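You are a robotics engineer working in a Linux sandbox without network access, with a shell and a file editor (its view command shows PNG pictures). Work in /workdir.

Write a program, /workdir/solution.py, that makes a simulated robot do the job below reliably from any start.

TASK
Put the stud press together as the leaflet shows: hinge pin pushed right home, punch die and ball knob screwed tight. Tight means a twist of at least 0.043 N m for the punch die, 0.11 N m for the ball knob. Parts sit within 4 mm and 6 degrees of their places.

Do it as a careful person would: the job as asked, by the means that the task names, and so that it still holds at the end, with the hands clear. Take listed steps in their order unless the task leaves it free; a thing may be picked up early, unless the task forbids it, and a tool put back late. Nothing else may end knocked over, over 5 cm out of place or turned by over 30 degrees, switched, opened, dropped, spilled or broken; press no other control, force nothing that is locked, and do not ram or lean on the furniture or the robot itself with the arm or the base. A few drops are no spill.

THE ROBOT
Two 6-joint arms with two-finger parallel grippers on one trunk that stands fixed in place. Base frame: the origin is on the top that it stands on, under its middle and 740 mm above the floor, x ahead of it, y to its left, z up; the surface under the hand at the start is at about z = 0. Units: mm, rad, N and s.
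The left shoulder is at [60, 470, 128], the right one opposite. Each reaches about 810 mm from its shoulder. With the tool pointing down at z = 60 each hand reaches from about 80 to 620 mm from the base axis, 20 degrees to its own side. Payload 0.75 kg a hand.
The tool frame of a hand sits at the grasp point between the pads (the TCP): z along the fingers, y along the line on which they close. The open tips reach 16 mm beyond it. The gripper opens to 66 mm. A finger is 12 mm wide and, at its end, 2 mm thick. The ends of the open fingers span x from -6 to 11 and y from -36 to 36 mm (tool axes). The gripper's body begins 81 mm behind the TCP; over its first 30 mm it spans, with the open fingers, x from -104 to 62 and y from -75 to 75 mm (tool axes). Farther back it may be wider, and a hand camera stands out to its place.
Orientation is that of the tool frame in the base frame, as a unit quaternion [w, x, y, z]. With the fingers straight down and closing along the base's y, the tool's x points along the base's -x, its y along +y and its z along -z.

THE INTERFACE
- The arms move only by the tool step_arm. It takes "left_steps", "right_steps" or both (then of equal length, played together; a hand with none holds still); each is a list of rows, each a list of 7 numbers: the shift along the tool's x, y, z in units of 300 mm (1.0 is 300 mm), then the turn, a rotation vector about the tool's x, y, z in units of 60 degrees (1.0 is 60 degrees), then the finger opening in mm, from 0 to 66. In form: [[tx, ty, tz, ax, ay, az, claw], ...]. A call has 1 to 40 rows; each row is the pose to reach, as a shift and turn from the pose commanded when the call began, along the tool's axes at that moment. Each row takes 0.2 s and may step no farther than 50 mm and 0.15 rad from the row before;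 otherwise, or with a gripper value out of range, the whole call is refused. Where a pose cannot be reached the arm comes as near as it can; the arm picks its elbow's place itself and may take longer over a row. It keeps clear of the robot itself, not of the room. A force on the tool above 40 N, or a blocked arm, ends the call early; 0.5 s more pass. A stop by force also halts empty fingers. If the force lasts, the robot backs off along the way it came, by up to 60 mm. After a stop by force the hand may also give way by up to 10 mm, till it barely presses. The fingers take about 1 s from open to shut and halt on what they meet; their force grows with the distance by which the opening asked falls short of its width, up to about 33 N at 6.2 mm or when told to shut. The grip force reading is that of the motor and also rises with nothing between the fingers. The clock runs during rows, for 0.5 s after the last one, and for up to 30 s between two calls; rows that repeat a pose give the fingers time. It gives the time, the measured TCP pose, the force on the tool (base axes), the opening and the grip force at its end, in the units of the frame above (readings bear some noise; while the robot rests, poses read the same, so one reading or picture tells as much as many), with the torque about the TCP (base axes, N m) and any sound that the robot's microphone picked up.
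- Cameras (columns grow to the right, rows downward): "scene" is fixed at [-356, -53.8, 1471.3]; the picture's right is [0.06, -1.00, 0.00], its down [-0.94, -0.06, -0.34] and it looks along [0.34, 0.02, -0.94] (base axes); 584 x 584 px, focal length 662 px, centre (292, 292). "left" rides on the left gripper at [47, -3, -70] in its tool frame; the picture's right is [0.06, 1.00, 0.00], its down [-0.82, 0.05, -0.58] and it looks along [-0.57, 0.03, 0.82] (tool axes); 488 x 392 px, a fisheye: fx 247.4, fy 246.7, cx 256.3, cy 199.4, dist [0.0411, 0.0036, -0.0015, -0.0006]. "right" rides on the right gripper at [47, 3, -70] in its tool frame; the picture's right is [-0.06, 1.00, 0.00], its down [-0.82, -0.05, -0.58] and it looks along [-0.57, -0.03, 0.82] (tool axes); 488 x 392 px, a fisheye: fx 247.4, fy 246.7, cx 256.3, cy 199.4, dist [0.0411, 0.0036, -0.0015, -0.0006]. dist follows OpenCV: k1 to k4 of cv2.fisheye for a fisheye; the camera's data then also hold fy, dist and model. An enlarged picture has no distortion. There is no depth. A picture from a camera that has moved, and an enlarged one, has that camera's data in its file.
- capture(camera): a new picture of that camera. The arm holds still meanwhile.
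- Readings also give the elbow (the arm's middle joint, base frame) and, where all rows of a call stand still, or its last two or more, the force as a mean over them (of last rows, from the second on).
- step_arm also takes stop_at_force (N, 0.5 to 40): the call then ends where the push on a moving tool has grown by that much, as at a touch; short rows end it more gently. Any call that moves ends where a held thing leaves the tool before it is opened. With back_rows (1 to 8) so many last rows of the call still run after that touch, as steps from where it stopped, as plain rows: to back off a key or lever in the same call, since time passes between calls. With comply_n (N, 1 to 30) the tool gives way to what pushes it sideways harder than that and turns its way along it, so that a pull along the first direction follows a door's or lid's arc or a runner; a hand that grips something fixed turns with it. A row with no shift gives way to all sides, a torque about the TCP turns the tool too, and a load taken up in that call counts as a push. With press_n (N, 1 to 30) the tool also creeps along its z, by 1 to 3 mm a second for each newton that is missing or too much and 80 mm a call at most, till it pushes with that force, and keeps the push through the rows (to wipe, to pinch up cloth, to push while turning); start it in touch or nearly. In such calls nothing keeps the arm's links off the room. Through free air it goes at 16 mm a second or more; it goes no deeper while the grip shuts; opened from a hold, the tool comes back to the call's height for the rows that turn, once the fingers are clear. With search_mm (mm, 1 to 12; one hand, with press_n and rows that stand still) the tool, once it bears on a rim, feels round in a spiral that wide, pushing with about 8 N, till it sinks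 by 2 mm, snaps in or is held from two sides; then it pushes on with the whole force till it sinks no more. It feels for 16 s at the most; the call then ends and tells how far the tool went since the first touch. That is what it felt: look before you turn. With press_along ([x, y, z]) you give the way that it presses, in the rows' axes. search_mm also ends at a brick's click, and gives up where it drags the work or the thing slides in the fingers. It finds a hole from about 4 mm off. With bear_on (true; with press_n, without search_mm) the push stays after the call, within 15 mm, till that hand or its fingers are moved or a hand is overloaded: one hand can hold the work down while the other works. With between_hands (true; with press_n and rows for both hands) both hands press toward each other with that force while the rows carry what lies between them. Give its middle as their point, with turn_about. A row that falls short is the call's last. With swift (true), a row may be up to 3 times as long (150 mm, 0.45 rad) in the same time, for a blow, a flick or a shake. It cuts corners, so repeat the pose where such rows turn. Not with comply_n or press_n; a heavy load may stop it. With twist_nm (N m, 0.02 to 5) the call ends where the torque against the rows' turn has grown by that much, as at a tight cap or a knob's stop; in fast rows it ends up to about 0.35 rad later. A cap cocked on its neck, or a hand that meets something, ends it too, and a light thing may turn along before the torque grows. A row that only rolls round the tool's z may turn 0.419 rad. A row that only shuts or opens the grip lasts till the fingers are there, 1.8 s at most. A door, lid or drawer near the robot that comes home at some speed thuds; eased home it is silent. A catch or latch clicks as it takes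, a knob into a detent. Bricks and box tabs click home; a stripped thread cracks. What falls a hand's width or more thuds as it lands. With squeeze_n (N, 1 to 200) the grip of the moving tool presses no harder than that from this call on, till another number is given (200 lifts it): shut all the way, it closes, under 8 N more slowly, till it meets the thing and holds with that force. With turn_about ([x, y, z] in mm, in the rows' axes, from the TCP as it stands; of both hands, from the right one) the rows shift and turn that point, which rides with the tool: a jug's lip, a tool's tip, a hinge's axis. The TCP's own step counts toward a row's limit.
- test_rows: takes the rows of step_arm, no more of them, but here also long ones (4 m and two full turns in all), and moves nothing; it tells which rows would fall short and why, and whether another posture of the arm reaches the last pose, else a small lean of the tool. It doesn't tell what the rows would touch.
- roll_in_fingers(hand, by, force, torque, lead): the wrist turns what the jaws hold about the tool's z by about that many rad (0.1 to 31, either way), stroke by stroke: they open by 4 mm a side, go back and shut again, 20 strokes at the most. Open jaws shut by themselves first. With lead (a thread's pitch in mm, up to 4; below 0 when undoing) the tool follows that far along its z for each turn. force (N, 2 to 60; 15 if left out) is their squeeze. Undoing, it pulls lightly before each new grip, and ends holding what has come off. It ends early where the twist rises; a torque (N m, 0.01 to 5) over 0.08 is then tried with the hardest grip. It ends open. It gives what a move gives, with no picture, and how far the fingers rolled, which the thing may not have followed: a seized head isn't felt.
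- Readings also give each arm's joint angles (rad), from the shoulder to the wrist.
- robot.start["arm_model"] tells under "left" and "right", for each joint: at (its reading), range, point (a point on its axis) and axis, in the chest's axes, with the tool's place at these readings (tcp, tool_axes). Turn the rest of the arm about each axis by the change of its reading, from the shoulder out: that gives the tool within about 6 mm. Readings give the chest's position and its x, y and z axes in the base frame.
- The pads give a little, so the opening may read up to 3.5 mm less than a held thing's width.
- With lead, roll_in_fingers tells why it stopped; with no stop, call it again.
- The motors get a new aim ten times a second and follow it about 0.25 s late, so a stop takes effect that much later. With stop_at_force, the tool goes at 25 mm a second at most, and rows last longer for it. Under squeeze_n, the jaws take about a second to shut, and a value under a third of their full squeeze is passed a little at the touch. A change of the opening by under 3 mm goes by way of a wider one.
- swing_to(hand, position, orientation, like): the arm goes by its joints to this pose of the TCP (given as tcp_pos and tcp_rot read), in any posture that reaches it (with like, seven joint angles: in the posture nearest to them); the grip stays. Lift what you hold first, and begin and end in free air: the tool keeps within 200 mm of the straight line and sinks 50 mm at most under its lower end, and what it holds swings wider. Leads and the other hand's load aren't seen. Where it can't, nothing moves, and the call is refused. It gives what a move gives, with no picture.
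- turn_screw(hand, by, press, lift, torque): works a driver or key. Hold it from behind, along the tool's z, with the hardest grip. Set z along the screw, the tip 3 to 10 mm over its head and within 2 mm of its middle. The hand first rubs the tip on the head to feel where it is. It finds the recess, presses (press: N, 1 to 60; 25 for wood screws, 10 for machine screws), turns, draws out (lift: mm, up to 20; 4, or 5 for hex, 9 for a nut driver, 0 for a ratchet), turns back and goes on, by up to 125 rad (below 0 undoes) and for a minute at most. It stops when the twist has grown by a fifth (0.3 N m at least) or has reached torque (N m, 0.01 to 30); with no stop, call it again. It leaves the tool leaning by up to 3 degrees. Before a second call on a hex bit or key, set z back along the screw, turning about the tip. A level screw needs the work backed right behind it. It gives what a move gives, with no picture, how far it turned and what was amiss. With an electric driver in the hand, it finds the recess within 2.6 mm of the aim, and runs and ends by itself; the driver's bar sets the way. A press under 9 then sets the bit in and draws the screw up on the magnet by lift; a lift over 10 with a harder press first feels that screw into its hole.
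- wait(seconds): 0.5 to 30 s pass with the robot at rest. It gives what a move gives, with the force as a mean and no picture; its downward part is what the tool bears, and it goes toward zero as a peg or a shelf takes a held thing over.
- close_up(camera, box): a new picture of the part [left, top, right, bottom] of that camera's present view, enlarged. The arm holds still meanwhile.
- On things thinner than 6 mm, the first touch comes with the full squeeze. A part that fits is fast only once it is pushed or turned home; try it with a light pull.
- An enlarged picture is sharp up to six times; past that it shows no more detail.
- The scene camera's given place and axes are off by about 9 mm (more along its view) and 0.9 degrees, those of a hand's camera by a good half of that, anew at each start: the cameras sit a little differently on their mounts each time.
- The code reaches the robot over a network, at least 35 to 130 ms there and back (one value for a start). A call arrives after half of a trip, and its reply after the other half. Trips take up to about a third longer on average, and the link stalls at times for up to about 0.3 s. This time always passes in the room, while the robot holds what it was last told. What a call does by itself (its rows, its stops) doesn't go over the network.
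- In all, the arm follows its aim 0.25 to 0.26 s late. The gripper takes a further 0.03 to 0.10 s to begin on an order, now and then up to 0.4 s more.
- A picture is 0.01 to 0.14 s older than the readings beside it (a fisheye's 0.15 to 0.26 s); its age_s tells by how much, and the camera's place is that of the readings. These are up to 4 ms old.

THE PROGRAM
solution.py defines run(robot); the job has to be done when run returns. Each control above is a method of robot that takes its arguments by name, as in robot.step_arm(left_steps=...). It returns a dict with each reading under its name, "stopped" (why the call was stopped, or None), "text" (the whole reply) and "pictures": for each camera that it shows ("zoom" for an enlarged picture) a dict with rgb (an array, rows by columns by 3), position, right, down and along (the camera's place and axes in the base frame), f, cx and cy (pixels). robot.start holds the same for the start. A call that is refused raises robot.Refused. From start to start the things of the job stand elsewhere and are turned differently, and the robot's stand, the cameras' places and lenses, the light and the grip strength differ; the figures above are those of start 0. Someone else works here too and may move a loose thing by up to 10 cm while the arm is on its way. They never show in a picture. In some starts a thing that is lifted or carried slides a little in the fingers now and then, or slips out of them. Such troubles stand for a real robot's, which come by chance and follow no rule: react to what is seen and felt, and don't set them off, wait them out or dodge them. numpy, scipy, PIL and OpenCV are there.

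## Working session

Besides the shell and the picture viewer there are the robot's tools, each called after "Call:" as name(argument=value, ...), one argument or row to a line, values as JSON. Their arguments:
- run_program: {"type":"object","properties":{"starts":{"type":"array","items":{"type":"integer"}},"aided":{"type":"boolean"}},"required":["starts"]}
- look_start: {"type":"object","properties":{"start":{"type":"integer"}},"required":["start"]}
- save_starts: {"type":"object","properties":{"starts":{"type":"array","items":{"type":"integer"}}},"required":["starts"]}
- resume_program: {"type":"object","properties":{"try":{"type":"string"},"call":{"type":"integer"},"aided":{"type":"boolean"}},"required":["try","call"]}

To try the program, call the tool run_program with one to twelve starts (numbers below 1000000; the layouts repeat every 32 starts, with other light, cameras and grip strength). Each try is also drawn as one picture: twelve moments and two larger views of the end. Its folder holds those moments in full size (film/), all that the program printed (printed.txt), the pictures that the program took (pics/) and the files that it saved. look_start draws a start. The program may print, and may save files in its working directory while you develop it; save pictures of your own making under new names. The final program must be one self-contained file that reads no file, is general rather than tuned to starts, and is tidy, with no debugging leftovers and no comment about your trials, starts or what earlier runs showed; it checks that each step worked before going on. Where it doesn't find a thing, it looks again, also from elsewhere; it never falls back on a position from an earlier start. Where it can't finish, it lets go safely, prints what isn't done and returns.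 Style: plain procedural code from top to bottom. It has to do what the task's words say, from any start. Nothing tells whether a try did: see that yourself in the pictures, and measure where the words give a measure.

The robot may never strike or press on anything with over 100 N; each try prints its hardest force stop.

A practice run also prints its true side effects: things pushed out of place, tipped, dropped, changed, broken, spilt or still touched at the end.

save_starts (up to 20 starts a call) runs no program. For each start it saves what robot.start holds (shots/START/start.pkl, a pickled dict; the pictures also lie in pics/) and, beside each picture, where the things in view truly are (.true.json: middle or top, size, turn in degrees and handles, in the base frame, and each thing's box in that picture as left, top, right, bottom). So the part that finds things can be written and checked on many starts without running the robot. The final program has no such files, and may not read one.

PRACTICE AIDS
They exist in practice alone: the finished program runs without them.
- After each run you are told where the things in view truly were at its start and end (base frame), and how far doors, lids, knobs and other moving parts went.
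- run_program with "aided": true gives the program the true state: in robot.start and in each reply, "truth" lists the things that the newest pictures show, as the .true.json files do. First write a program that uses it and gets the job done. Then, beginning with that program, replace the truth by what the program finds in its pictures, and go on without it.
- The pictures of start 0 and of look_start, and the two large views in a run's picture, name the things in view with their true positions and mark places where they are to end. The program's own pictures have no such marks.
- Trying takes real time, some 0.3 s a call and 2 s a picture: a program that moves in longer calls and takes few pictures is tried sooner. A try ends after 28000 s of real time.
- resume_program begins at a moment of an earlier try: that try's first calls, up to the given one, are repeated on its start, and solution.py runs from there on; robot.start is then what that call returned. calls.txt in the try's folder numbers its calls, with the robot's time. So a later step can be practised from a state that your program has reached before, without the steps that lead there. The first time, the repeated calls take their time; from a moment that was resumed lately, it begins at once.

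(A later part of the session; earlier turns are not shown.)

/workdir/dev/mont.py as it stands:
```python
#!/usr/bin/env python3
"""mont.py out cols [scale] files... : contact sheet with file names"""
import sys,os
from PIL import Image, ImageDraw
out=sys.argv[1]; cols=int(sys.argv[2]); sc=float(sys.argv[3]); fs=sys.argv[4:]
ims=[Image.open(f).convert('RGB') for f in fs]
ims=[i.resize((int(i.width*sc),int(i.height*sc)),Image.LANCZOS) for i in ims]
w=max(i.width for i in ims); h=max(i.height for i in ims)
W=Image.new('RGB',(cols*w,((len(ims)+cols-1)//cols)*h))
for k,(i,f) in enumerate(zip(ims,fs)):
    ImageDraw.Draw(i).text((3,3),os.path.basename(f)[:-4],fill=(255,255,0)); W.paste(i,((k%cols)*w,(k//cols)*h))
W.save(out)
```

```bash
cd /workdir && cat src/c_shape.py src/e_image.py dev/lib0.py dev/core.py dev/framefit.py dev/rect0.py; cat solution.py
```

```text
# ---------------------------------------------------------------- shapes

def arc(x, y, radius, start=0.0, end=360.0, step=10.0):
    angles = np.linspace(start, end, max(2, int(round(abs(end - start) / step)) + 1)) * DEG
    points = np.stack([x + radius * np.cos(angles), y + radius * np.sin(angles)], 1)
    return points[:-1] if end - start == 360 else points


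def prism(outline, low, high, T=np.eye(4), bevel=0.0):
    """An outline in the xy plane of T, drawn out along its z; `bevel` rounds its edges."""
    corners = np.vstack(outline).astype(float)
    ahead = np.roll(corners, -1, 0)
    if np.sum(corners[:, 0] * ahead[:, 1] - corners[:, 1] * ahead[:, 0]) < 0:
        corners = corners[::-1]
    along = unit(np.roll(corners, -1, 0) - corners)
    out = np.stack([along[:, 1], -along[:, 0]], 1)
    before = np.roll(out, 1, 0)
    corners = corners - bevel * (out + before) / (1 + np.sum(out * before, 1))[:, None]
    return dict(corners=corners, out=out, low=low + bevel, high=high - bevel, T=T, bevel=bevel)


def rod(radius, low, high, T=np.eye(4), bevel=0.0):
    solid = prism([arc(0, 0, radius * 1.0013)], low, high, T, bevel)
    solid["radius"] = radius - bevel
    return solid


def block(low, high, T=np.eye(4), bevel=0.0):
    return prism([(low[0], low[1]), (high[0], low[1]), (high[0], high[1]), (low[0], high[1])],
                 low[2], high[2], T, bevel)


def shape(solids, spacing):
    """Solids together with points on their edges: place, direction, both faces' normals, bevel."""
    rows = []
    for solid in solids:
        a, out = solid["corners"], np.pad(solid["out"], ((0, 0), (0, 1)))
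        low, high, edges = solid["low"], solid["high"], []
        for i in range(len(a)):
            b = a[(i + 1) % len(a)]
            edges.append(([*a[i], low], [*b, low], out[i], -EZ))
            edges.append(([*a[i], high], [*b, high], out[i], EZ))
            if np.cross(out[i - 1], out[i])[2] > 0:
                edges.append(([*a[i], low], [*a[i], high], out[i - 1], out[i]))
        R = solid["T"][:3, :3]
        for start, end, one, other in edges:
            start, end = apply(solid["T"], [start, end])
            count = max(1, int(round(norm(end - start) / spacing)))
            rows += [[*(start + (end - start) * (k + 0.5) / count), *unit(end - start),
                      *R @ one, *R @ other, solid["bevel"]] for k in range(count)]
    return dict(solids=solids, edges=np.array(rows))


def ray_hits(solids, eye, targets, reach=1e6):
    """Which lines from the eye to the targets (at 1) meet a solid before `reach`."""
    hit = np.zeros(len(targets), bool)
    for solid in solids:
        back = inv(solid["T"])
        o = apply(back, eye)
        d = apply(back, targets) - o
        rate = np.where(np.abs(d[:, 2]) < 1e-9, 1e-9, d[:, 2])
        ends = np.stack([solid["low"] - o[2], solid["high"] - o[2]])[:, None] / rate
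        first, last = np.maximum(ends.min(0), 0), np.minimum(ends.max(0), reach)
        i = np.flatnonzero((first < last) & ~hit)
        d, first, last = d[i, :2], first[i], last[i]
        if "radius" in solid:
            t = np.clip(-(d @ o[:2]) / (np.sum(d * d, 1) + 1e-12), first, last)
            hit[i] = norm(o[:2] + t[:, None] * d) < solid["radius"]
            continue
        a = solid["corners"] - o[:2]
        side = d[:, :1] * a[:, 1] - d[:, 1:] * a[:, 0]
        depth = d @ a.T / (np.sum(d * d, 1)[:, None] + 1e-12)
        side2, depth2 = np.roll(side, -1, 1), np.roll(depth, -1, 1)
        crosses = (side > 0) != (side2 > 0)
        t = depth + (depth2 - depth) * side / np.where(crosses, side - side2, 1)
        earlier = np.sum(crosses & (t < first[:, None]), 1)
        hit[i] = (earlier % 2 == 1) | (np.sum(crosses & (t < last[:, None]), 1) > earlier)
    return hit


def contour(model, eye, inner=False):
    """Points of the model's outline as seen from the eye, their direction and outward normal.

    With `inner`, also its creases and the outlines that lie in front of its other parts.
    """
    edges = model["edges"]
    sight = eye - edges[:, :3]
    one, other = np.sum(edges[:, 6:9] * sight, 1) > 0, np.sum(edges[:, 9:12] * sight, 1) > 0
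    rim = one != other
    keep = rim | (inner & one & other & (np.sum(edges[:, 6:9] * edges[:, 9:12], 1) < 0.5))
    edges, sight, rim = edges[keep], sight[keep], rim[keep]
    middle = unit(edges[:, 6:9] + edges[:, 9:12])
    out = unit(np.cross(edges[:, 3:6], sight))
    out *= np.where(np.sum(out * middle, 1) < 0, -1, 1)[:, None]
    lift = np.where(rim[:, None], out, middle)
    points = edges[:, :3] + lift * edges[:, 12:]
    free = ~ray_hits(model["solids"], eye, points + 0.4 * lift, 1.0 if inner else 1e6)
    if not inner:
        free &= ~ray_hits(model["solids"], eye, points + 2.0 * lift)
    return points[free], edges[free, 3:6], out[free]


def placed(solids, T):
    return [dict(solid, T=T @ solid["T"]) for solid in solids]


def distance_to(solids, points):
    """Each point's distance from the nearest solid; negative inside."""
    best = np.full(len(points), 1e3)
    for solid in solids:
        p = apply(inv(solid["T"]), points)
        if "radius" in solid:
            side = norm(p[:, :2]) - solid["radius"]
        else:
            a = solid["corners"]
            run, d = np.roll(a, -1, 0) - a, p[:, None, :2] - a
            t = np.clip(np.sum(d * run, 2) / np.sum(run * run, 1), 0, 1)
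            side = norm(d - t[..., None] * run).min(1)
            crosses = (d[..., 1] < 0) != (d[..., 1] < run[:, 1])
            left = (run[:, 0] * d[..., 1] - run[:, 1] * d[..., 0]) * run[:, 1] > 0
            side = np.where(np.sum(crosses & left, 1) % 2, -side, side)
        cap = np.maximum(solid["low"] - p[:, 2], p[:, 2] - solid["high"])
        gap = np.hypot(np.maximum(side, 0), np.maximum(cap, 0)) + np.minimum(np.maximum(side, cap), 0)
        best = np.minimum(best, gap - solid["bevel"])
    return best


# ---------------------------------------------------------------- pictures

def project(view, X):
    """Array coordinates of points given in the camera's axes."""
    lens = view["lens"]
    if lens.get("model") == "fisheye":
        r = np.hypot(X[..., 0], X[..., 1]) + 1e-9
        t, k = np.arctan2(r, X[..., 2]), lens["dist"]
        s = t * (1 + t ** 2 * (k[0] + t ** 2 * (k[1] + t ** 2 * (k[2] + t ** 2 * k[3])))) / r
        s = np.where(t < 1.35, s, 1e3)
    else:
        s = 1 / np.maximum(X[..., 2], 1e-3)
    return np.stack([lens["cx"] - 0.5 + lens["f"] * s * X[..., 0],
                     lens["cy"] - 0.5 + lens.get("fy", lens["f"]) * s * X[..., 1]], -1)


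def pixel_rays(view, uv):
    """Directions, in the camera's axes, of array coordinates."""
    lens, uv = view["lens"], np.asarray(uv, float)
    x = (uv[..., 0] + 0.5 - lens["cx"]) / lens["f"]
    y = (uv[..., 1] + 0.5 - lens["cy"]) / lens.get("fy", lens["f"])
    if lens.get("model") != "fisheye":
        return unit(np.stack([x, y, np.ones_like(x)], -1))
    bent, k = np.hypot(x, y) + 1e-12, lens["dist"]
    t = bent
    for _ in range(6):
        t = bent / (1 + t ** 2 * (k[0] + t ** 2 * (k[1] + t ** 2 * (k[2] + t ** 2 * k[3]))))
    return np.stack([x / bent * np.sin(t), y / bent * np.sin(t), np.cos(t)], -1)


def in_picture(view, uv, margin=3):
    rows, columns = view["rgb"].shape[:2]
    inside = np.all((uv > margin) & (uv < [columns - 1 - margin, rows - 1 - margin]), -1)
    if view["lens"].get("model") == "fisheye":
        inside &= norm(uv - [view["lens"]["cx"], view["lens"]["cy"]]) < 262 - margin
    return inside


def sample(image, uv):
    flat = np.clip(uv, -9, 9999).reshape(-1, 2).astype(np.float32)
    padded = np.pad(flat, ((0, -len(flat) % 1024 + 1024), (0, 0))).reshape(-1, 1024, 2)
    values = cv2.remap(image, padded, None, cv2.INTER_LINEAR, borderMode=cv2.BORDER_REPLICATE)
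    return values.reshape(-1, *image.shape[2:])[:len(flat)].reshape(uv.shape[:-1] + image.shape[2:])


def ramp(x, low, high):
    return np.clip((x - low) / (high - low), 0, 1)


def blue(c):
    r, g, b = np.moveaxis(c, -1, 0)
    return ramp((b - r) / (b + r + 20), 0.13, 0.24) * ramp((b - g) / (b + g + 20), 0.0, 0.09)


def find_edges(view, uv, normal, reach, tint):
    """Looks along each normal for an edge: its distance in pixels and how sure it is.

    With a tint, the edge must lead from that colour to another; else any contrast will do.
    """
    steps = np.arange(-reach - 3, reach + 3.1, 0.5)
    along = np.stack([-normal[:, 1], normal[:, 0]], 1)[:, None]
    line = uv[:, None] + steps[:, None] * normal[:, None]
    sides = [sample(view["rgb"], line + k * along) for k in (-1.2, 0, 1.2)]
    colour = sum(sides) / 3
    slope = norm(colour[:, 7:-5] - colour[:, 5:-7])
    askew = norm(sides[0] - sides[2])[:, 6:-6] / 2.4
    level = colour.mean(2)[:, 6:-6] + 30
    score = ramp(slope / level, 0.015, 0.2) * ramp(askew / (slope + 1e-3), 0.9, 0.4)
    if tint:
        share = tint(colour)
        score = np.sqrt(score) * np.maximum(share[:, 2:-10] - share[:, 10:-2], 0)
    peak = (slope >= np.roll(slope, 1, 1)) & (slope > np.roll(slope, -1, 1))
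    peak[:, [0, -1]] = False
    score = score * peak * in_picture(view, line[:, 6:-6])
    steps, rows = steps[6:-6], np.arange(len(uv))
    strength = slope / (slope.max(1, keepdims=True) + 1e-6)
    best = np.argmax(score * (0.5 + strength) * np.exp(-0.7 * (steps / reach) ** 2), 1).clip(1, len(steps) - 2)
    a, b, c = slope[rows, best - 1], slope[rows, best], slope[rows, best + 1]
    return steps[best] + 0.25 * np.clip((a - c) / np.minimum(a - 2 * b + c, -1e-6), -1, 1), score[rows, best]


def edge_terms(view, camera, model, T, reach, screens=()):
    """How the model at T misses the picture's edges: pixels, their rate per nudge of T, sureness."""
    eye = camera[:3, 3]
    points, along, out = contour(model, apply(inv(T), eye), model.get("inner", False))
    points, along, out = apply(T, points), along @ T[:3, :3].T, out @ T[:3, :3].T
    back = inv(camera)
    uv = project(view, apply(back, points))
    keep = in_picture(view, uv) & ~ray_hits(screens, eye, points, 0.99)
    points, along, out, uv = points[keep], along[keep], out[keep], uv[keep]
    if not len(points):
        return np.zeros(0), np.zeros((0, 6)), np.zeros(0), uv
    run = project(view, apply(back, points + 0.1 * along)) - uv
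    step = (project(view, apply(back, points + 0.1 * out)) - uv) / 0.1
    normal = unit(np.stack([-run[:, 1], run[:, 0]], 1))
    gain = np.sum(normal * step, 1)
    normal *= np.sign(gain)[:, None]
    miss, sure = find_edges(view, uv, normal, reach, model.get("tint"))
    rate = np.abs(gain)[:, None] * np.hstack([out, np.cross(points - T[:3, 3], out)])
    return miss, rate, sure, uv + normal * miss[:, None]


def fit_edges(views, cameras, model, T, doubt, reaches, screens=None):
    """Moves the model from T, a guess with the covariance `doubt`, onto the edges in the views.

    Returns the pose, the information that the edges gave and the share of the outline found.
    """
    guess, belief = T, np.linalg.inv(doubt)
    for reach in reaches:
        terms = [edge_terms(view, camera, model, T, reach, screens[i] if screens else ())
                 for i, (view, camera) in enumerate(zip(views, cameras))]
        miss, rate, sure = (np.concatenate([t[k] for t in terms]) for k in range(3))
        noise, step = max(0.5, reach / 6), np.zeros(6)
        crowd = min(1.0, 40 / max(1, sure.sum()))
        for width in (2.5, 1.5, 1.0, 1.0):
            left = miss - rate @ step
            weight = crowd * sure / (1 + (left / (noise * width)) ** 2) ** 1.5 / noise ** 2
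            gained = (rate * weight[:, None]).T @ rate
            step = np.linalg.solve(gained + belief, rate.T @ (weight * miss) + belief @ offset(T, guess))
        T = nudge(T, step)
    found = (sure > 0.15) & (np.abs(miss - rate @ step) < 1.2)
    return T, gained, found.sum() / max(len(miss), 12)
import numpy as np, time, pickle, os
from scipy.spatial.transform import Rotation as Rot
np.set_printoptions(precision=2,suppress=True,linewidth=160)
def q2R(q): return Rot.from_quat([q[1],q[2],q[3],q[0]]).as_matrix()
def R2q(R):
    x,y,z,w=Rot.from_matrix(R).as_quat(); return [float(w),float(x),float(y),float(z)]
def unit(v): v=np.asarray(v,float); return v/np.linalg.norm(v)
def frame_zx(z,x):
    z=unit(z); x=np.asarray(x,float); x=unit(x-z*(x@z)); return np.stack([x,np.cross(z,x),z],1)
CMD={}; LAST={}; GAP={}
def init(robot):
    LAST.update(robot.start)
    for h in ('left','right'):
        CMD[h]=(np.array(robot.start[h+'_tcp_pos'],float),q2R(robot.start[h+'_tcp_rot'])); GAP[h]=66
def meas(h): return np.array(LAST[h+'_tcp_pos'],float),q2R(LAST[h+'_tcp_rot'])
def move(robot,h,p=None,R=None,gap=None,step=40,astep=0.12,hold=0,**kw):
    p0,R0=CMD[h]
    p=p0 if p is None else np.asarray(p,float); R=R0 if R is None else R
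    if gap is not None: GAP[h]=gap
    d=R0.T@(p-p0); w=Rot.from_matrix(R0.T@R).as_rotvec()
    n=max(1,int(np.ceil(max(np.linalg.norm(d)/step,np.linalg.norm(w)/astep))))
    rows=[[*map(float,d*k/n/300),*map(float,w*k/n/(np.pi/3)),GAP[h]] for k in range(1,n+1)]
    rows+=[rows[-1]]*hold
    r=robot.step_arm(**{h+'_steps':rows},**kw); LAST.update(r); CMD[h]=(p,R)
    return r
def swing(robot,h,p,R,**kw):
    r=robot.swing_to(hand=h,position=[float(x) for x in p],orientation=R2q(R),**kw); LAST.update(r); CMD[h]=(np.asarray(p,float),R); return r
def show(h,tag=''):
    p,R=meas(h); pc,Rc=CMD[h]
    log(tag,h,'t',LAST['t'],'cmd',pc,'err',p-pc,'rerr',np.degrees(Rot.from_matrix(R@Rc.T).as_rotvec()),'F',LAST[h+'_contact_force'],'q',LAST[h+'_joint angles'],LAST.get('stopped'))
L1,L2,L3,OFF=305.9,299.9,199.8,0.1961
LO=np.array([-3.05,-1.81,0.04,-3.05,-1.83,-3.05]); HI=np.array([3.05,1.22,3.10,3.05,2.19,3.05])
SH={'left':np.array([60,470,128.]),'right':np.array([60,-470,128.])}
SG={'left':np.array([-1,1,1,-1,1,-1.]),'right':np.ones(6)}
def Rz(a): c,s=np.cos(a),np.sin(a); return np.array([[c,-s,0],[s,c,0],[0,0,1]])
def Ry(a): c,s=np.cos(a),np.sin(a); return np.array([[c,0,s],[0,1,0],[-s,0,c]])
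def Rx(a): c,s=np.cos(a),np.sin(a); return np.array([[1,0,0],[0,c,-s],[0,s,c]])
def fk(h,a):
    R0=Rz(a[0]); E=SH[h]+R0@Ry(a[1]+OFF)@[0,0,L1]; R3=R0@Ry(a[1]+a[2]); W=E+R3[:,2]*L2
    R=R3@Rz(a[3])@Ry(a[4])@Rz(a[5]); return W+R[:,2]*L3,R,E,W
def ik(h,p,R):
    d=np.asarray(p)-L3*R[:,2]-SH[h]; D=np.linalg.norm(d)
    if D>L1+L2-1 or D<30: return []
    a0=np.arctan2(d[1],d[0]); ph=np.arctan2(np.hypot(d[0],d[1]),d[2])
    t1=ph-np.arccos((L1*L1+D*D-L2*L2)/(2*L1*D)); t2=ph+np.arccos((L2*L2+D*D-L1*L1)/(2*L2*D))
    M=(Rz(a0)@Ry(t2)).T@R; b=np.arccos(np.clip(M[2,2],-1,1)); out=[]
    for s in (1,-1):
        a=np.array([a0,t1-OFF,t2-t1+OFF,np.arctan2(s*M[1,2],s*M[0,2]),s*b,np.arctan2(s*M[2,1],-s*M[2,0])])
        if (a>LO).all() and (a<HI).all(): out.append(a)
    return out
def joints(h,r=None): return np.delete(np.array((r or LAST)[h+'_joint angles']),2)*SG[h]
def like(h,a): return [float(x) for x in np.insert(a*SG[h],2,0)]
CAMP=np.array([47,0,-70.]); CAMA=np.radians(35)
< truncated lines 305-328 >
...]] for p,R in P[i:i+40]]
        r=robot.step_arm(**{h+'_steps':rows}); LAST.update(r); CMD[h]=P[min(i+39,n)]
    return r

def log(*a):
    with open('log.txt','a') as f: print(*a,file=f)
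OFFS={'left':np.radians([1.13,-0.43,0.29,-2.54,1.62,0.23]),'right':np.radians([-1.36,0.07,-0.19,3.32,1.81,-3.58])}
def near(h,p,R,q=None):
    q=joints(h) if q is None else q
    return min(ik(h,p,R),key=lambda x:np.abs(x-q).sum())
def true_pose(h): return fk(h,near(h,*meas(h))+OFFS[h])[:2]
def to_read(h,p,R): return fk(h,near(h,p,R)-OFFS[h])[:2]
def go(robot,h,p,R,gap=None,joint=False,**kw):
    if joint: return jmove(robot,h,near(h,p,R)-OFFS[h],gap=gap,hold=1)
    return move(robot,h,*to_read(h,np.array(p,float),R),gap=gap,**kw)
def truth(robot,names=None):
    r=robot.capture(camera='scene'); T={t['name']:t for t in r['truth']}
    log('TRUTH',[(n,t['centre'],t['yaw'],t['tilt']) for n,t in T.items() if names is None or any(k in n for k in names)]); return T
def st(h,tag=''):
    p,R=true_pose(h); pm,Rm=meas(h); pc,Rc=CMD[h]
    log(tag,h[0],'t',LAST['t'],'true',p.round(1),'z',R[:,2],'err',(pm-pc).round(1),np.degrees(Rot.from_matrix(Rm@Rc.T).as_rotvec()).round(1),'F',LAST[h+'_contact_force'],'T',LAST[h+'_torque'],'gap',LAST[h+'_finger_gap'],LAST[h+'_finger_force'],LAST.get('stopped') or '',[l for l in LAST['text'].split('\n') if not l.startswith(('left_','right_','chest','t:','left joints','right joints'))] or '')
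def resync(h): CMD[h]=meas(h)
import glob,pickle,sys,time,os,json
for _f in sorted(glob.glob('/workdir/src/[a-z]_*.py')): exec(compile(open(_f).read(),_f,'exec'))
np.set_printoptions(precision=2,suppress=True,linewidth=170)
def draw(view,camera,items,sc=1,found=True):
    im=np.clip(view['rgb'],0,255).astype(np.uint8)[...,::-1].copy(); im=cv2.resize(im,None,fx=sc,fy=sc,interpolation=cv2.INTER_CUBIC)
    for model,T in items:
        P,_,_=contour(model,apply(inv(T),camera[:3,3]),model.get('inner',False)); uv=project(view,apply(inv(camera)@T,P))
        if found:
            m,r,s,e=edge_terms(view,camera,model,T,3)
            for u in e[s>0.15]: cv2.circle(im,tuple(np.round(((u+.5)*sc-.5)*8).astype(int)),6,(0,255,0),-1,cv2.LINE_AA,3)
        for u in uv[in_picture(view,uv)]: cv2.circle(im,tuple(np.round(((u+.5)*sc-.5)*8).astype(int)),5,(0,0,255),-1,cv2.LINE_AA,3)
    return im
def sheet(ims,cols,fn='/tmp/m.png'):
    h=max(i.shape[0] for i in ims); w=max(i.shape[1] for i in ims); W=np.zeros((h*((len(ims)+cols-1)//cols),w*cols,3),np.uint8)
    for k,i in enumerate(ims): W[k//cols*h:k//cols*h+i.shape[0],k%cols*w:k%cols*w+i.shape[1]]=i
    cv2.imwrite(fn,W)
from core import *
import rect0
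SIDE=pose(np.array([[1,0,0],[0,0,-1],[0,1,0.]]))
D0=dict(bf=55,bb=-128,bw=52,br=18,bh=14,bbev=1.5,hr=19,hl=98,hh=148,cw=16,cbev=1.5,ah=148,af=-15,au=113,ak=107,ci=-71,cf=-52,cb0=-117,cb1=-109,cbr=30,ku=-52,kz=198,kr=13,kb=16,ki=5.5,ko=15,ir=14,hbev=0.01,kbev=0.01)
def mk(d):
    g=type('o',(),d); g.bb=g.bf-180
    r=g.br
    base=prism([arc(g.bf-r,g.bw-r,r,0,90,15),arc(g.bb+r,g.bw-r,r,90,180,15),arc(g.bb+r,r-g.bw,r,180,270,15),arc(g.bf-r,r-g.bw,r,270,360,15)],0,g.bh,bevel=g.bbev)
    col=prism([(g.cb0,10),(g.cf+3,10),(g.ci+2,34),(g.ci,42),arc(g.ci+g.ir,g.ak-g.ir,g.ir,180,100,20),(g.af,g.au),(g.af,g.ah),arc(g.cb1+g.cbr,g.ah-g.cbr,g.cbr,90,175,17)],-g.cw,g.cw,SIDE,g.cbev)
    ch=[(g.ku+g.kb,g.ah-2),arc(g.ku,g.kz,g.kr,3,177,15),(g.ku-g.kb,g.ah-2)]
    m=shape([base,col,rod(g.hr,g.hl,g.hh,bevel=g.hbev),prism(ch,g.ki,g.ko,SIDE,g.kbev),prism(ch,-g.ko,-g.ki,SIDE,g.kbev)],4); m['tint']=blue; return m
def toview(s): return dict(rgb=cv2.GaussianBlur(s['pic']['rgb'].astype(np.float32),(0,0),0.6),lens={k:v for k,v in s['pic'].items() if k!='rgb'})
if __name__=='__main__':
    F=standing(172+38*np.cos(172*DEG),24+38*np.sin(172*DEG),0,172*DEG)
    S=[s for r in ('006_start0','005_start0') for s in pickle.load(open(f'/workdir/runs/{r}/shots.pkl','rb')) if s['cam']!='scene']
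    m=mk(D0); V=[]; t=time.time()
    for s in S:
        c,R=rect0.campose(s); C=pose(R,c); v=toview(s)
        T,H,q=fit_edges([v],[C],m,F,np.diag([5,5,5,.02,.02,.02])**2,(12,8,5,3,2))
        if q>0.3 and len(edge_terms(v,C,m,T,2)[0])>100: V.append([v,C,T,q])
    print(len(V),len(S),time.time()-t)
    d=dict(D0); keys=[k for k in d if k not in('bb','ki','bw')]
    for it in range(6):
        m=mk(d); ms=[mk({**d,k:d[k]+0.2}) for k in keys]
        A=np.eye(len(keys))/3**2; b=np.array([D0[k]-d[k] for k in keys])/3**2; rs=[]
        for x in V:
            v,C,T,_=x; T,H,q=fit_edges([v],[C],m,T,np.diag([5,5,5,.02,.02,.02])**2,(3,2)); x[2:]=T,q
            miss,rate,sure,e=edge_terms(v,C,m,T,3); eye=apply(inv(T),C[:3,3])
            P,_,out=contour(m,eye); k=in_picture(v,project(v,apply(inv(C)@T,P))); P,out=P[k],out[k]; gain=norm(rate[:,:3])
            J=[]
            for mm in ms:
                P2,t2,o2=contour(mm,eye); j=np.argmin(norm(P[:,None]-P2[None])+5*norm(out[:,None]-o2[None]),1); dd=np.sum((P2[j]-P)*o2[j],1)/0.2
                J.append(np.where((np.abs(dd)<1.6)&(norm(P2[j]-P)<3),dd,0)*gain)
            J=np.array(J).T; w=sure/(1+(miss/0.6)**2)*0.3; Hh=np.linalg.inv((rate*w[:,None]).T@rate+np.diag([.04]*3+[2500]*3)); B=(J*w[:,None]).T@rate
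            A+=(J*w[:,None]).T@J-B@Hh@B.T; b+=J.T@(w*miss)-B@Hh@(rate.T@(w*miss)); rs.append(np.abs(miss[sure>0.3]))
        st=np.linalg.solve(A,b)
        for k,x in zip(keys,st): d[k]=d[k]+x
        d['hbev']=max(d['hbev'],.01); d['kbev']=max(d['kbev'],.01)
        print(np.median(np.concatenate(rs)).round(3),np.mean([x[3] for x in V]).round(2),{k:round(float(v),1) for k,v in d.items()})
    print({k:round(float(s),2) for k,s in zip(keys,np.sqrt(np.diag(np.linalg.inv(A))))})
    pickle.dump(d,open('/tmp/d.pkl','wb'))
    Z=[x for x in V if x[0]['lens'].get('model')!='fisheye']
    sheet([draw(x[0],x[1],[(m,x[2])],2) for x in (Z[1],Z[2],Z[4],Z[5])],2)
from vis0 import *
from fit1 import exactq
CAL={'left':dict(off=np.radians([1.13,-0.43,0.29,-2.54,1.62,0.23]),cp=np.array([0.76,-4.22,6.02]),cr=np.radians([-0.02,0.19,0.23])),
     'right':dict(off=np.radians([-1.36,0.07,-0.19,3.32,1.81,-3.58]),cp=np.array([-5.42,-0.63,7.6]),cr=np.radians([-0.4,-0.12,0.56]))}
def campose(s):
    h=s['cam']; pic=s['pic']; r=s['read']; p=np.array(r[h+'_tcp_pos']); Rt=q2R(r[h+'_tcp_rot']); q=exactq(h,p,Rt,joints(h,r)); P=CAL[h]
    cm=Rt.T@(pic['position']-p); Rm=Rt.T@camR(pic); p,R,_,_=fk(h,q+P['off'])
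    return p+R@(cm+P['cp']),R@rv(P['cr'])@Rm
def rect(pic,c,R,O,U,V,ur,vr,sc=4,grid=10):
    u=np.arange(ur[0],ur[1],1/sc); v=np.arange(vr[1],vr[0],-1/sc); uu,vv=np.meshgrid(u,v)
    X=np.array(O)+uu[...,None]*np.array(U)+vv[...,None]*np.array(V)
    m=projc(pic,(X-c)@R).astype(np.float32); im=cv2.remap(pic['rgb'][...,::-1].copy(),m[...,0],m[...,1],cv2.INTER_CUBIC)
    o=im.copy()
    for g in range(int(np.ceil(ur[0]/grid))*grid,int(ur[1]),grid):
        x=int((g-ur[0])*sc); cv2.line(o,(x,0),(x,9999),(0,255,255),1)
        if g%(2*grid)==0: cv2.putText(im,str(g),(x+2,12),0,0.4,(0,0,255),1); cv2.putText(o,str(g),(x+2,12),0,0.4,(0,0,255),1)
    for g in range(int(np.ceil(vr[0]/grid))*grid,int(vr[1]),grid):
        y=int((vr[1]-g)*sc); cv2.line(o,(0,y),(9999,y),(0,255,255),1)
        if g%(2*grid)==0: cv2.putText(im,str(g),(2,y-2),0,0.4,(0,0,255),1); cv2.putText(o,str(g),(2,y-2),0,0.4,(0,0,255),1)
    return cv2.addWeighted(im,0.75,o,0.25,0)
if __name__=='__main__':
    S=pickle.load(open('/workdir/runs/006_start0/shots.pkl','rb')); Z=[s for s in S if s['box'] is not None]
    a=np.radians(172); F=np.array([np.cos(a),np.sin(a),0]); L=np.array([-F[1],F[0],0]); O=np.array([172,24,0.]); up=[0,0,1]
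    ims=[rect(Z[k]['pic'],*campose(Z[k]),O+L*d,F,up,(-100,100),(-10,220)) for k,d in ((2,16),(4,14))]
    cv2.imwrite('/tmp/m.png',np.hstack(ims))
    ims=[rect(Z[7]['pic'],*campose(Z[7]),O+[0,0,z],F,L,(-100,100),(-60,60)) for z in (15,150)]
    a=np.radians(-77-90); F=np.array([np.cos(a),np.sin(a),0]); L=np.array([-F[1],F[0],0]); O=np.array([138,-178,28.])
    ims2=[rect(Z[k]['pic'],*campose(Z[k]),O,F,L,(-130,130),(-45,45),sc=1600/260) for k in (0,)]
    cv2.imwrite('/tmp/m2.png',np.vstack([np.hstack(ims)]+[i[:,:1600] for i in ims2]))
    for s in Z: print(s['box'],s['pic']['f'],s['pic']['cx'],s['pic']['cy'])
    print({k:v for k,v in S[0]['pic'].items() if k!='rgb'})
import numpy as np, time, pickle, os
from scipy.spatial.transform import Rotation as Rot
np.set_printoptions(precision=2,suppress=True,linewidth=160)
def q2R(q): return Rot.from_quat([q[1],q[2],q[3],q[0]]).as_matrix()
def R2q(R):
    x,y,z,w=Rot.from_matrix(R).as_quat(); return [float(w),float(x),float(y),float(z)]
def unit(v): v=np.asarray(v,float); return v/np.linalg.norm(v)
def frame_zx(z,x):
    z=unit(z); x=np.asarray(x,float); x=unit(x-z*(x@z)); return np.stack([x,np.cross(z,x),z],1)
CMD={}; LAST={}; GAP={}
def init(robot):
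    LAST.update(robot.start)
    for h in ('left','right'):
        CMD[h]=(np.array(robot.start[h+'_tcp_pos'],float),q2R(robot.start[h+'_tcp_rot'])); GAP[h]=66
def meas(h): return np.array(LAST[h+'_tcp_pos'],float),q2R(LAST[h+'_tcp_rot'])
def move(robot,h,p=None,R=None,gap=None,step=40,astep=0.12,hold=0,**kw):
    p0,R0=CMD[h]
    p=p0 if p is None else np.asarray(p,float); R=R0 if R is None else R
    if gap is not None: GAP[h]=gap
    d=R0.T@(p-p0); w=Rot.from_matrix(R0.T@R).as_rotvec()
    n=max(1,int(np.ceil(max(np.linalg.norm(d)/step,np.linalg.norm(w)/astep))))
    rows=[[*map(float,d*k/n/300),*map(float,w*k/n/(np.pi/3)),GAP[h]] for k in range(1,n+1)]
    rows+=[rows[-1]]*hold
    r=robot.step_arm(**{h+'_steps':rows},**kw); LAST.update(r); CMD[h]=(p,R)
    return r
def swing(robot,h,p,R,**kw):
    r=robot.swing_to(hand=h,position=[float(x) for x in p],orientation=R2q(R),**kw); LAST.update(r); CMD[h]=(np.asarray(p,float),R); return r
def show(h,tag=''):
    p,R=meas(h); pc,Rc=CMD[h]
    log(tag,h,'t',LAST['t'],'cmd',pc,'err',p-pc,'rerr',np.degrees(Rot.from_matrix(R@Rc.T).as_rotvec()),'F',LAST[h+'_contact_force'],'q',LAST[h+'_joint angles'],LAST.get('stopped'))
L1,L2,L3,OFF=305.9,299.9,199.8,0.1961
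LO=np.array([-3.05,-1.81,0.04,-3.05,-1.83,-3.05]); HI=np.array([3.05,1.22,3.10,3.05,2.19,3.05])
SH={'left':np.array([60,470,128.]),'right':np.array([60,-470,128.])}
SG={'left':np.array([-1,1,1,-1,1,-1.]),'right':np.ones(6)}
def Rz(a): c,s=np.cos(a),np.sin(a); return np.array([[c,-s,0],[s,c,0],[0,0,1]])
def Ry(a): c,s=np.cos(a),np.sin(a); return np.array([[c,0,s],[0,1,0],[-s,0,c]])
def Rx(a): c,s=np.cos(a),np.sin(a); return np.array([[1,0,0],[0,c,-s],[0,s,c]])
def fk(h,a):
    R0=Rz(a[0]); E=SH[h]+R0@Ry(a[1]+OFF)@[0,0,L1]; R3=R0@Ry(a[1]+a[2]); W=E+R3[:,2]*L2
    R=R3@Rz(a[3])@Ry(a[4])@Rz(a[5]); return W+R[:,2]*L3,R,E,W
def ik(h,p,R):
    d=np.asarray(p)-L3*R[:,2]-SH[h]; D=np.linalg.norm(d)
    if D>L1+L2-1 or D<30: return []
    a0=np.arctan2(d[1],d[0]); ph=np.arctan2(np.hypot(d[0],d[1]),d[2])
    t1=ph-np.arccos((L1*L1+D*D-L2*L2)/(2*L1*D)); t2=ph+np.arccos((L2*L2+D*D-L1*L1)/(2*L2*D))
    M=(Rz(a0)@Ry(t2)).T@R; b=np.arccos(np.clip(M[2,2],-1,1)); out=[]
    for s in (1,-1):
        a=np.array([a0,t1-OFF,t2-t1+OFF,np.arctan2(s*M[1,2],s*M[0,2]),s*b,np.arctan2(s*M[2,1],-s*M[2,0])])
        if (a>LO).all() and (a<HI).all(): out.append(a)
    return out
def joints(h,r=None): return np.delete(np.array((r or LAST)[h+'_joint angles']),2)*SG[h]
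def like(h,a): return [float(x) for x in np.insert(a*SG[h],2,0)]
CAMP=np.array([47,0,-70.]); CAMA=np.radians(35)
def look_pose(c,t,up):
    """tool pose with camera at c looking at t; up=+1: camera above fingers"""
    Rc=frame_zx(np.subtract(t,c),up if np.ndim(up) else [0,0,up]); R=Rc@Ry(CAMA)
    return np.asarray(c)-R@CAMP,R
SHOTS=[]
def shot(robot,cam,box=None,tag=''):
    r=robot.capture(camera=cam) if box is None else robot.close_up(camera=cam,box=[float(b) for b in box])
    pic=r['pictures'][cam if box is None else 'zoom']
    SHOTS.append(dict(cam=cam,pic=pic,tag=tag,box=box,truth=r.get('truth'),read={k:v for k,v in LAST.items() if k not in('pictures','text','truth')},cmd=dict(CMD)))
    return pic
def dump(): pickle.dump(SHOTS,open('shots.pkl','wb'))
def jmove(robot,h,a,gap=None,hold=4):
    """joint-space line as rows"""
    p0,R0=CMD[h]; a0=min(ik(h,p0,R0),key=lambda x:np.abs(x-joints(h)).max())
    if gap is not None: GAP[h]=gap
    n=2
    while True:
        P=[fk(h,a0+(a-a0)*k/n)[:2] for k in range(n+1)]
        if all(np.linalg.norm(P[k][0]-P[k+1][0])<48 and Rot.from_matrix(P[k][1].T@P[k+1][1]).magnitude()<0.145 for k in range(n)): break
        n+=1
    P+=[P[-1]]*hold; n+=hold
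    for i in range(1,n+1,40):
        p0,R0=CMD[h]
        rows=[[*map(float,R0.T@(p-p0)/300),*map(float,Rot.from_matrix(R0.T@R).as_rotvec()/(np.pi/3)),GAP[h]] for p,R in P[i:i+40]]
        r=robot.step_arm(**{h+'_steps':rows}); LAST.update(r); CMD[h]=P[min(i+39,n)]
    return r

def log(*a):
    with open('log.txt','a') as f: print(*a,file=f)
OFFS={'left':np.radians([1.13,-0.43,0.29,-2.54,1.62,0.23]),'right':np.radians([-1.36,0.07,-0.19,3.32,1.81,-3.58])}
def near(h,p,R,q=None):
    q=joints(h) if q is None else q
    return min(ik(h,p,R),key=lambda x:np.abs(x-q).sum())
def true_pose(h): return fk(h,near(h,*meas(h))+OFFS[h])[:2]
def to_read(h,p,R): return fk(h,near(h,p,R)-OFFS[h])[:2]
def go(robot,h,p,R,gap=None,joint=False,**kw):
    if joint: return jmove(robot,h,near(h,p,R)-OFFS[h],gap=gap,hold=1)
    return move(robot,h,*to_read(h,np.array(p,float),R),gap=gap,**kw)
def truth(robot,names=None):
    r=robot.capture(camera='scene'); T={t['name']:t for t in r['truth']}
    log('TRUTH',[(n,t['centre'],t['yaw'],t['tilt']) for n,t in T.items() if names is None or any(k in n for k in names)]); return T
def st(h,tag=''):
    p,R=true_pose(h); pm,Rm=meas(h); pc,Rc=CMD[h]
    log(tag,h[0],'t',LAST['t'],'true',p.round(1),'z',R[:,2],'err',(pm-pc).round(1),np.degrees(Rot.from_matrix(Rm@Rc.T).as_rotvec()).round(1),'F',LAST[h+'_contact_force'],'T',LAST[h+'_torque'],'gap',LAST[h+'_finger_gap'],LAST[h+'_finger_force'],LAST.get('stopped') or '',[l for l in LAST['text'].split('\n') if not l.startswith(('left_','right_','chest','t:','left joints','right joints'))] or '')
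def resync(h): CMD[h]=meas(h)
def run(robot):
    init(robot); h='left'
    a=np.radians(172); F=np.array([np.cos(a),np.sin(a),0]); L=np.array([-F[1],F[0],0]); O=np.array([172,24,0.])
    R=frame_zx([0,0,-1],F)
    g=O-14*F
    go(robot,h,g+[0,0,270],R,joint=True); st(h)
    go(robot,h,g+[0,0,175],R,hold=1); st(h)
    move(robot,h,gap=0,hold=6); st(h); truth(robot,['frame'])
    for k in range(1,5):
        r=go(robot,h,g+[0,0,175+k*10],R,step=5); st(h,'lift'); truth(robot,['frame'])
        if r['stopped']: resync(h); break
    go(robot,h,g+[0,0,185],R,step=5); st(h)
    for k in range(1,5):
        r=go(robot,h,g+[0,0,185],Rz(k*0.25)@R,astep=0.04); st(h,'turn'); truth(robot,['frame'])
        if r['stopped']: resync(h); break
    go(robot,h,g+[0,0,175],Rz(k*0.25)@R,step=5); st(h)
    move(robot,h,gap=66,hold=6); st(h)
    move(robot,h,CMD[h][0]+[0,0,80]); truth(robot,['frame'])
```

View /workdir/start0/pics/000_scene.png

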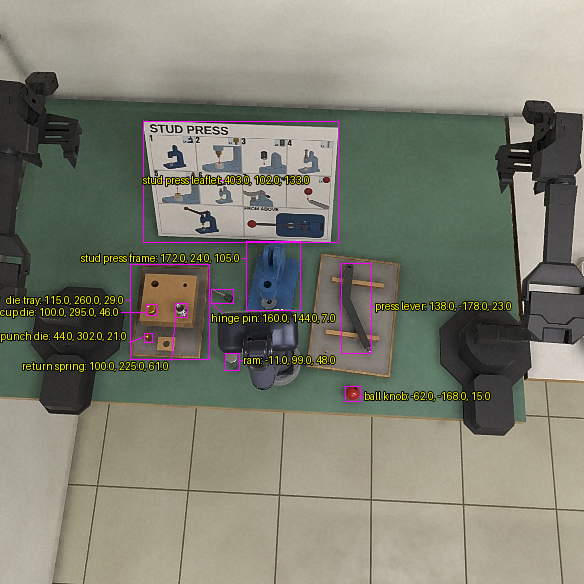

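```bash
cd /workdir && ls runs runs/006_start0 runs/006_start0/pics shots/2 shots/2/pics; python3 -c "
import json
for s in range(16):
    import glob
    f=glob.glob(f'shots/{s}/pics/*scene*true.json')[0]
    T=json.load(open(f))
    T=T if isinstance(T,list) else T.get('things',T)
    print(s,[(t['name'][:6],t['centre'],t['yaw'],t['tilt']) for t in T])
"
```

```text
runs:
002_start0
003_start0
004_start0
004_start32
004_start64
005_start0
005_start32
006_start0
007_start0
008_start0

runs/006_start0:
calls.txt
film
film.png
log.txt
pics
printed.txt
shots.pkl
solution.py

runs/006_start0/pics:
000_left.json
000_left.png
000_right.json
000_right.png
000_scene.json
000_scene.png
002_right.json
002_right.png
003_zoom.json
003_zoom.png
006_right.json
006_right.png
007_zoom.json
007_zoom.png
009_right.json
009_right.png
010_zoom.json
010_zoom.png
011_zoom.json
011_zoom.png
014_right.json
014_right.png
015_zoom.json
015_zoom.png
017_right.json
017_right.png
018_zoom.json
018_zoom.png
021_right.json
021_right.png
022_zoom.json
022_zoom.png
026_left.json
026_left.png
027_zoom.json
027_zoom.png
029_left.json
029_left.png
030_zoom.json
030_zoom.png
033_left.json
033_left.png
034_zoom.json
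034_zoom.png
036_left.json
036_left.png
037_zoom.json
037_zoom.png
044_right.json
044_right.png
045_zoom.json
045_zoom.png
048_right.json
048_right.png
049_zoom.json
049_zoom.png

shots/2:
pics
start.pkl

shots/2/pics:
000_left.json
000_left.png
000_left.true.json
000_right.json
000_right.png
000_right.true.json
000_scene.json
000_scene.png
000_scene.true.json
0 [('stud p', [172.0, 24.0, 105.0], -98.0, 0), ('cup di', [100.0, 295.0, 46.0], -90.0, 0), ('return', [100.0, 225.0, 61.0], -90.0, 0), ('ram', [-11.0, 99.0, 48.0], 8.0, 0), ('press ', [138.0, -178.0, 23.0], -77.0, 90), ('hinge ', [160.0, 144.0, 7.0], 156.0, 84), ('punch ', [44.0, 302.0, 21.0], -42.0, 0), ('ball k', [-62.0, -168.0, 15.0], 93.0, 134), ('die tr', [115.0, 260.0, 29.0], -90.0, 0), ('stud p', [403.0, 102.0, 133.0], -90.0, 0)]
1 [('stud p', [184.0, -27.0, 105.0], -87.0, 0), ('cup di', [180.0, 288.0, 46.0], -85.0, 0), ('return', [187.0, 219.0, 61.0], -85.0, 0), ('ram', [39.0, 261.0, 48.0], 15.0, 0), ('press ', [194.0, -217.0, 23.0], -72.0, 90), ('hinge ', [194.0, 58.0, 7.0], -98.0, 84), ('punch ', [103.0, 302.0, 21.0], -75.0, 0), ('ball k', [-14.0, -104.0, 16.0], 12.0, 0), ('stud p', [462.0, 24.0, 133.0], -89.0, 0), ('lever ', [183.0, -211.0, 9.0], -90.0, 0), ('die tr', [198.0, 255.0, 29.0], -85.0, 0)]
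2 [('stud p', [240.0, 11.0, 105.0], 162.0, 0), ('cup di', [150.0, 245.0, 46.0], -90.0, 0), ('return', [150.0, 175.0, 61.0], -90.0, 0), ('ram', [27.0, 89.0, 48.0], 13.0, 0), ('press ', [176.0, -212.0, 23.0], -72.0, 90), ('hinge ', [300.0, 152.0, 7.0], 8.0, 84), ('punch ', [92.0, 27.0, 15.0], 168.0, 0), ('ball k', [-6.0, -203.0, 16.0], -150.0, 0), ('stud p', [438.0, 10.0, 133.0], -88.0, 0), ('lever ', [165.0, -205.0, 9.0], -90.0, 0), ('die tr', [165.0, 210.0, 29.0], -90.0, 0)]
3 [('stud p', [227.0, -16.0, 105.0], -93.0, 0), ('cup di', [144.0, 261.0, 46.0], -93.0, 0), ('return', [141.0, 191.0, 61.0], -93.0, 0), ('ram', [89.0, 139.0, 48.0], -67.0, 0), ('press ', [190.0, -204.0, 23.0], -67.0, 90), ('hinge ', [255.0, 87.0, 7.0], 120.0, 84), ('punch ', [98.0, 192.0, 21.0], 105.0, 0), ('ball k', [-17.0, -257.0, 16.0], 74.0, 0), ('stud p', [451.0, -32.0, 133.0], -89.0, 0), ('die tr', [157.0, 225.0, 29.0], -93.0, 0), ('lever ', [179.0, -198.0, 9.0], -85.0, 0)]
4 [('stud p', [178.0, -10.0, 105.0], 110.0, 0), ('cup di', [150.0, 245.0, 46.0], -90.0, 0), ('return', [150.0, 175.0, 61.0], -90.0, 0), ('ram', [-3.0, 139.0, 48.0], 59.0, 0), ('press ', [200.0, -251.0, 23.0], -70.0, 90), ('hinge ', [197.0, 91.0, 7.0], -116.0, 84), ('punch ', [152.0, 321.0, 15.0], 99.0, 0), ('ball k', [23.0, -80.0, 16.0], -112.0, 0), ('die tr', [165.0, 210.0, 29.0], -90.0, 0), ('stud p', [461.0, 14.0, 133.0], -92.0, 0), ('lever ', [188.0, -245.0, 9.0], -87.0, 0)]
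5 [('stud p', [204.0, 35.0, 105.0], -103.0, 0), ('cup di', [141.0, 316.0, 46.0], -87.0, 0), ('return', [145.0, 246.0, 61.0], -87.0, 0), ('ram', [248.0, 331.0, 54.0], 147.0, 0), ('press ', [195.0, -181.0, 23.0], -76.0, 90), ('hinge ', [243.0, 206.0, 14.0], 171.0, 90), ('punch ', [100.0, 306.0, 21.0], -19.0, 0), ('ball k', [11.0, -128.0, 16.0], 28.0, 0), ('die tr', [158.0, 282.0, 29.0], -87.0, 0), ('stud p', [462.0, 78.0, 133.0], -88.0, 0)]
6 [('stud p', [209.0, -1.0, 105.0], 92.0, 0), ('cup di', [149.0, 267.0, 46.0], -94.0, 0), ('return', [144.0, 197.0, 61.0], -94.0, 0), ('ram', [142.0, 141.0, 48.0], 79.0, 0), ('press ', [194.0, -239.0, 23.0], -78.0, 90), ('hinge ', [188.0, 162.0, 13.0], -86.0, 84), ('punch ', [75.0, 109.0, 15.0], -179.0, 0), ('ball k', [-13.0, -94.0, 16.0], 119.0, 0), ('stud p', [461.0, -12.0, 133.0], -89.0, 0), ('die tr', [161.0, 231.0, 29.0], -94.0, 0), ('lever ', [184.0, -231.0, 9.0], -95.0, 0)]
7 [('stud p', [235.0, -1.0, 105.0], -95.0, 0), ('cup di', [150.0, 245.0, 46.0], -90.0, 0), ('return', [150.0, 175.0, 61.0], -90.0, 0), ('ram', [287.0, 224.0, 48.0], 97.0, 0), ('press ', [193.0, -212.0, 23.0], -79.0, 90), ('hinge ', [280.0, 114.0, 7.0], 123.0, 84), ('punch ', [39.0, 169.0, 15.0], -63.0, 0), ('ball k', [-1.0, -93.0, 16.0], 20.0, 0), ('stud p', [460.0, -52.0, 133.0], -93.0, 0), ('die tr', [165.0, 210.0, 29.0], -90.0, 0), ('lever ', [182.0, -204.0, 9.0], -96.0, 0)]
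8 [('stud p', [215.0, 7.0, 105.0], -96.0, 0), ('cup di', [148.0, 245.0, 46.0], -89.0, 0), ('return', [149.0, 175.0, 61.0], -89.0, 0), ('ram', [128.0, 120.0, 48.0], -81.0, 0), ('press ', [162.0, -271.0, 23.0], -59.0, 90), ('hinge ', [186.0, 143.0, 13.0], 86.0, 84), ('punch ', [180.0, 405.0, 15.0], -123.0, 0), ('ball k', [13.0, -102.0, 16.0], -113.0, 0), ('die tr', [164.0, 210.0, 29.0], -89.0, 0), ('stud p', [447.0, -21.0, 133.0], -90.0, 0), ('lever ', [150.0, -267.0, 9.0], -77.0, 0)]
9 [('stud p', [149.0, 8.0, 105.0], 153.0, 0), ('cup di', [84.0, 269.0, 46.0], -85.0, 0), ('return', [90.0, 199.0, 61.0], -85.0, 0), ('ram', [27.0, 168.0, 54.0], -159.0, 0), ('press ', [98.0, -259.0, 23.0], -82.0, 90), ('hinge ', [262.0, 198.0, 7.0], -40.0, 84), ('punch ', [-1.0, 266.0, 21.0], 160.0, 0), ('ball k', [-1.0, -179.0, 22.0], -100.0, 0), ('die tr', [102.0, 235.0, 29.0], -85.0, 0), ('stud p', [414.0, 41.0, 133.0], -89.0, 0), ('lever ', [88.0, -250.0, 9.0], -100.0, 0)]
10 [('stud p', [180.0, 8.0, 105.0], -156.0, 0), ('cup di', [150.0, 245.0, 46.0], -90.0, 0), ('return', [150.0, 175.0, 61.0], -90.0, 0), ('ram', [43.0, 155.0, 48.0], 154.0, 0), ('press ', [194.0, -249.0, 23.0], -67.0, 90), ('hinge ', [318.0, 197.0, 7.0], 129.0, 84), ('punch ', [52.0, 305.0, 15.0], 31.0, 0), ('ball k', [-10.0, -86.0, 16.0], 72.0, 0), ('die tr', [165.0, 210.0, 29.0], -90.0, 0), ('lever ', [183.0, -244.0, 9.0], -84.0, 0), ('stud p', [447.0, 7.0, 133.0], -89.0, 0)]
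11 [('stud p', [241.0, 51.0, 105.0], -91.0, 0), ('cup di', [133.0, 306.0, 46.0], -93.0, 0), ('return', [130.0, 236.0, 61.0], -93.0, 0), ('ram', [317.0, 182.0, 48.0], -154.0, 0), ('press ', [193.0, -161.0, 23.0], -67.0, 90), ('hinge ', [258.0, 236.0, 14.0], -68.0, 90), ('punch ', [99.0, 293.0, 21.0], -150.0, 0), ('ball k', [-13.0, -106.0, 16.0], 143.0, 0), ('die tr', [147.0, 270.0, 29.0], -93.0, 0), ('stud p', [460.0, 75.0, 133.0], -91.0, 0)]
12 [('stud p', [230.0, 49.0, 105.0], 88.0, 0), ('cup di', [159.0, 269.0, 46.0], -92.0, 0), ('return', [156.0, 199.0, 61.0], -92.0, 0), ('ram', [2.0, 270.0, 48.0], -70.0, 0), ('press ', [191.0, -204.0, 23.0], -67.0, 90), ('hinge ', [202.0, 157.0, 16.0], -75.0, 77), ('punch ', [7.0, 183.0, 15.0], 9.0, 0), ('ball k', [-15.0, -192.0, 16.0], 115.0, 0), ('die tr', [172.0, 233.0, 29.0], -92.0, 0), ('stud p', [460.0, 14.0, 133.0], -89.0, 0), ('lever ', [179.0, -198.0, 9.0], -85.0, 0)]
13 [('stud p', [213.0, 10.0, 105.0], 173.0, 0), ('cup di', [150.0, 245.0, 46.0], -90.0, 0), ('return', [150.0, 175.0, 61.0], -90.0, 0), ('ram', [193.0, 386.0, 48.0], -1.0, 0), ('press ', [181.0, -218.0, 23.0], -72.0, 90), ('hinge ', [252.0, 152.0, 14.0], 158.0, 90), ('punch ', [74.0, 243.0, 21.0], 81.0, 0), ('ball k', [-15.0, -174.0, 16.0], 77.0, 0), ('stud p', [454.0, 75.0, 133.0], -98.0, 0), ('die tr', [165.0, 210.0, 29.0], -90.0, 0), ('lever ', [170.0, -211.0, 9.0], -89.0, 0)]
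14 [('stud p', [189.0, 40.0, 105.0], 96.0, 0), ('cup di', [150.0, 245.0, 46.0], -90.0, 0), ('return', [150.0, 175.0, 61.0], -90.0, 0), ('ram', [165.0, 378.0, 48.0], 92.0, 0), ('press ', [199.0, -276.0, 23.0], -74.0, 90), ('hinge ', [159.0, 118.0, 11.0], 123.0, 97), ('punch ', [13.0, 180.0, 15.0], -64.0, 0), ('ball k', [86.0, -83.0, 16.0], 160.0, 0), ('stud p', [458.0, 26.0, 133.0], -90.0, 0), ('die tr', [165.0, 210.0, 29.0], -90.0, 0), ('lever ', [188.0, -269.0, 9.0], -91.0, 0)]
15 [('stud p', [218.0, 15.0, 105.0], -15.0, 0), ('cup di', [150.0, 245.0, 46.0], -90.0, 0), ('return', [150.0, 175.0, 61.0], -90.0, 0), ('ram', [216.0, 298.0, 48.0], -73.0, 0), ('press ', [165.0, -240.0, 23.0], -70.0, 90), ('hinge ', [284.0, 225.0, 13.0], 97.0, 101), ('punch ', [105.0, 178.0, 21.0], 31.0, 0), ('ball k', [90.0, -19.0, 16.0], -90.0, 0), ('stud p', [447.0, -96.0, 133.0], -94.0, 0), ('die tr', [165.0, 210.0, 29.0], -90.0, 0), ('lever ', [153.0, -234.0, 9.0], -88.0, 0)]
```

```bash
cd /workdir && ls runs/002_start0/pics runs/003_start0/pics; cat runs/002_start0/calls.txt | head -40; python3 dev/mont.py /tmp/m.png 4 0.8 runs/006_start0/pics/*zoom.png
```

```text
runs/002_start0/pics:
000_left.json
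000_left.png
000_right.json
000_right.png
000_scene.json
000_scene.png
001_zoom.json
001_zoom.png
002_zoom.json
002_zoom.png
003_zoom.json
003_zoom.png
004_zoom.json
004_zoom.png
005_zoom.json
005_zoom.png
006_zoom.json
006_zoom.png
007_zoom.json
007_zoom.png
008_zoom.json
008_zoom.png

runs/003_start0/pics:
000_left.json
000_left.png
000_right.json
000_right.png
000_scene.json
000_scene.png
053_left.json
053_left.png
057_left.json
057_left.png
058_right.json
058_right.png
059_scene.json
059_scene.png
1 0.1 s close_up
2 0.1 s close_up
3 0.2 s close_up
4 0.5 s close_up
5 0.5 s close_up
6 0.6 s close_up
7 0.6 s close_up
8 0.7 s close_up
```

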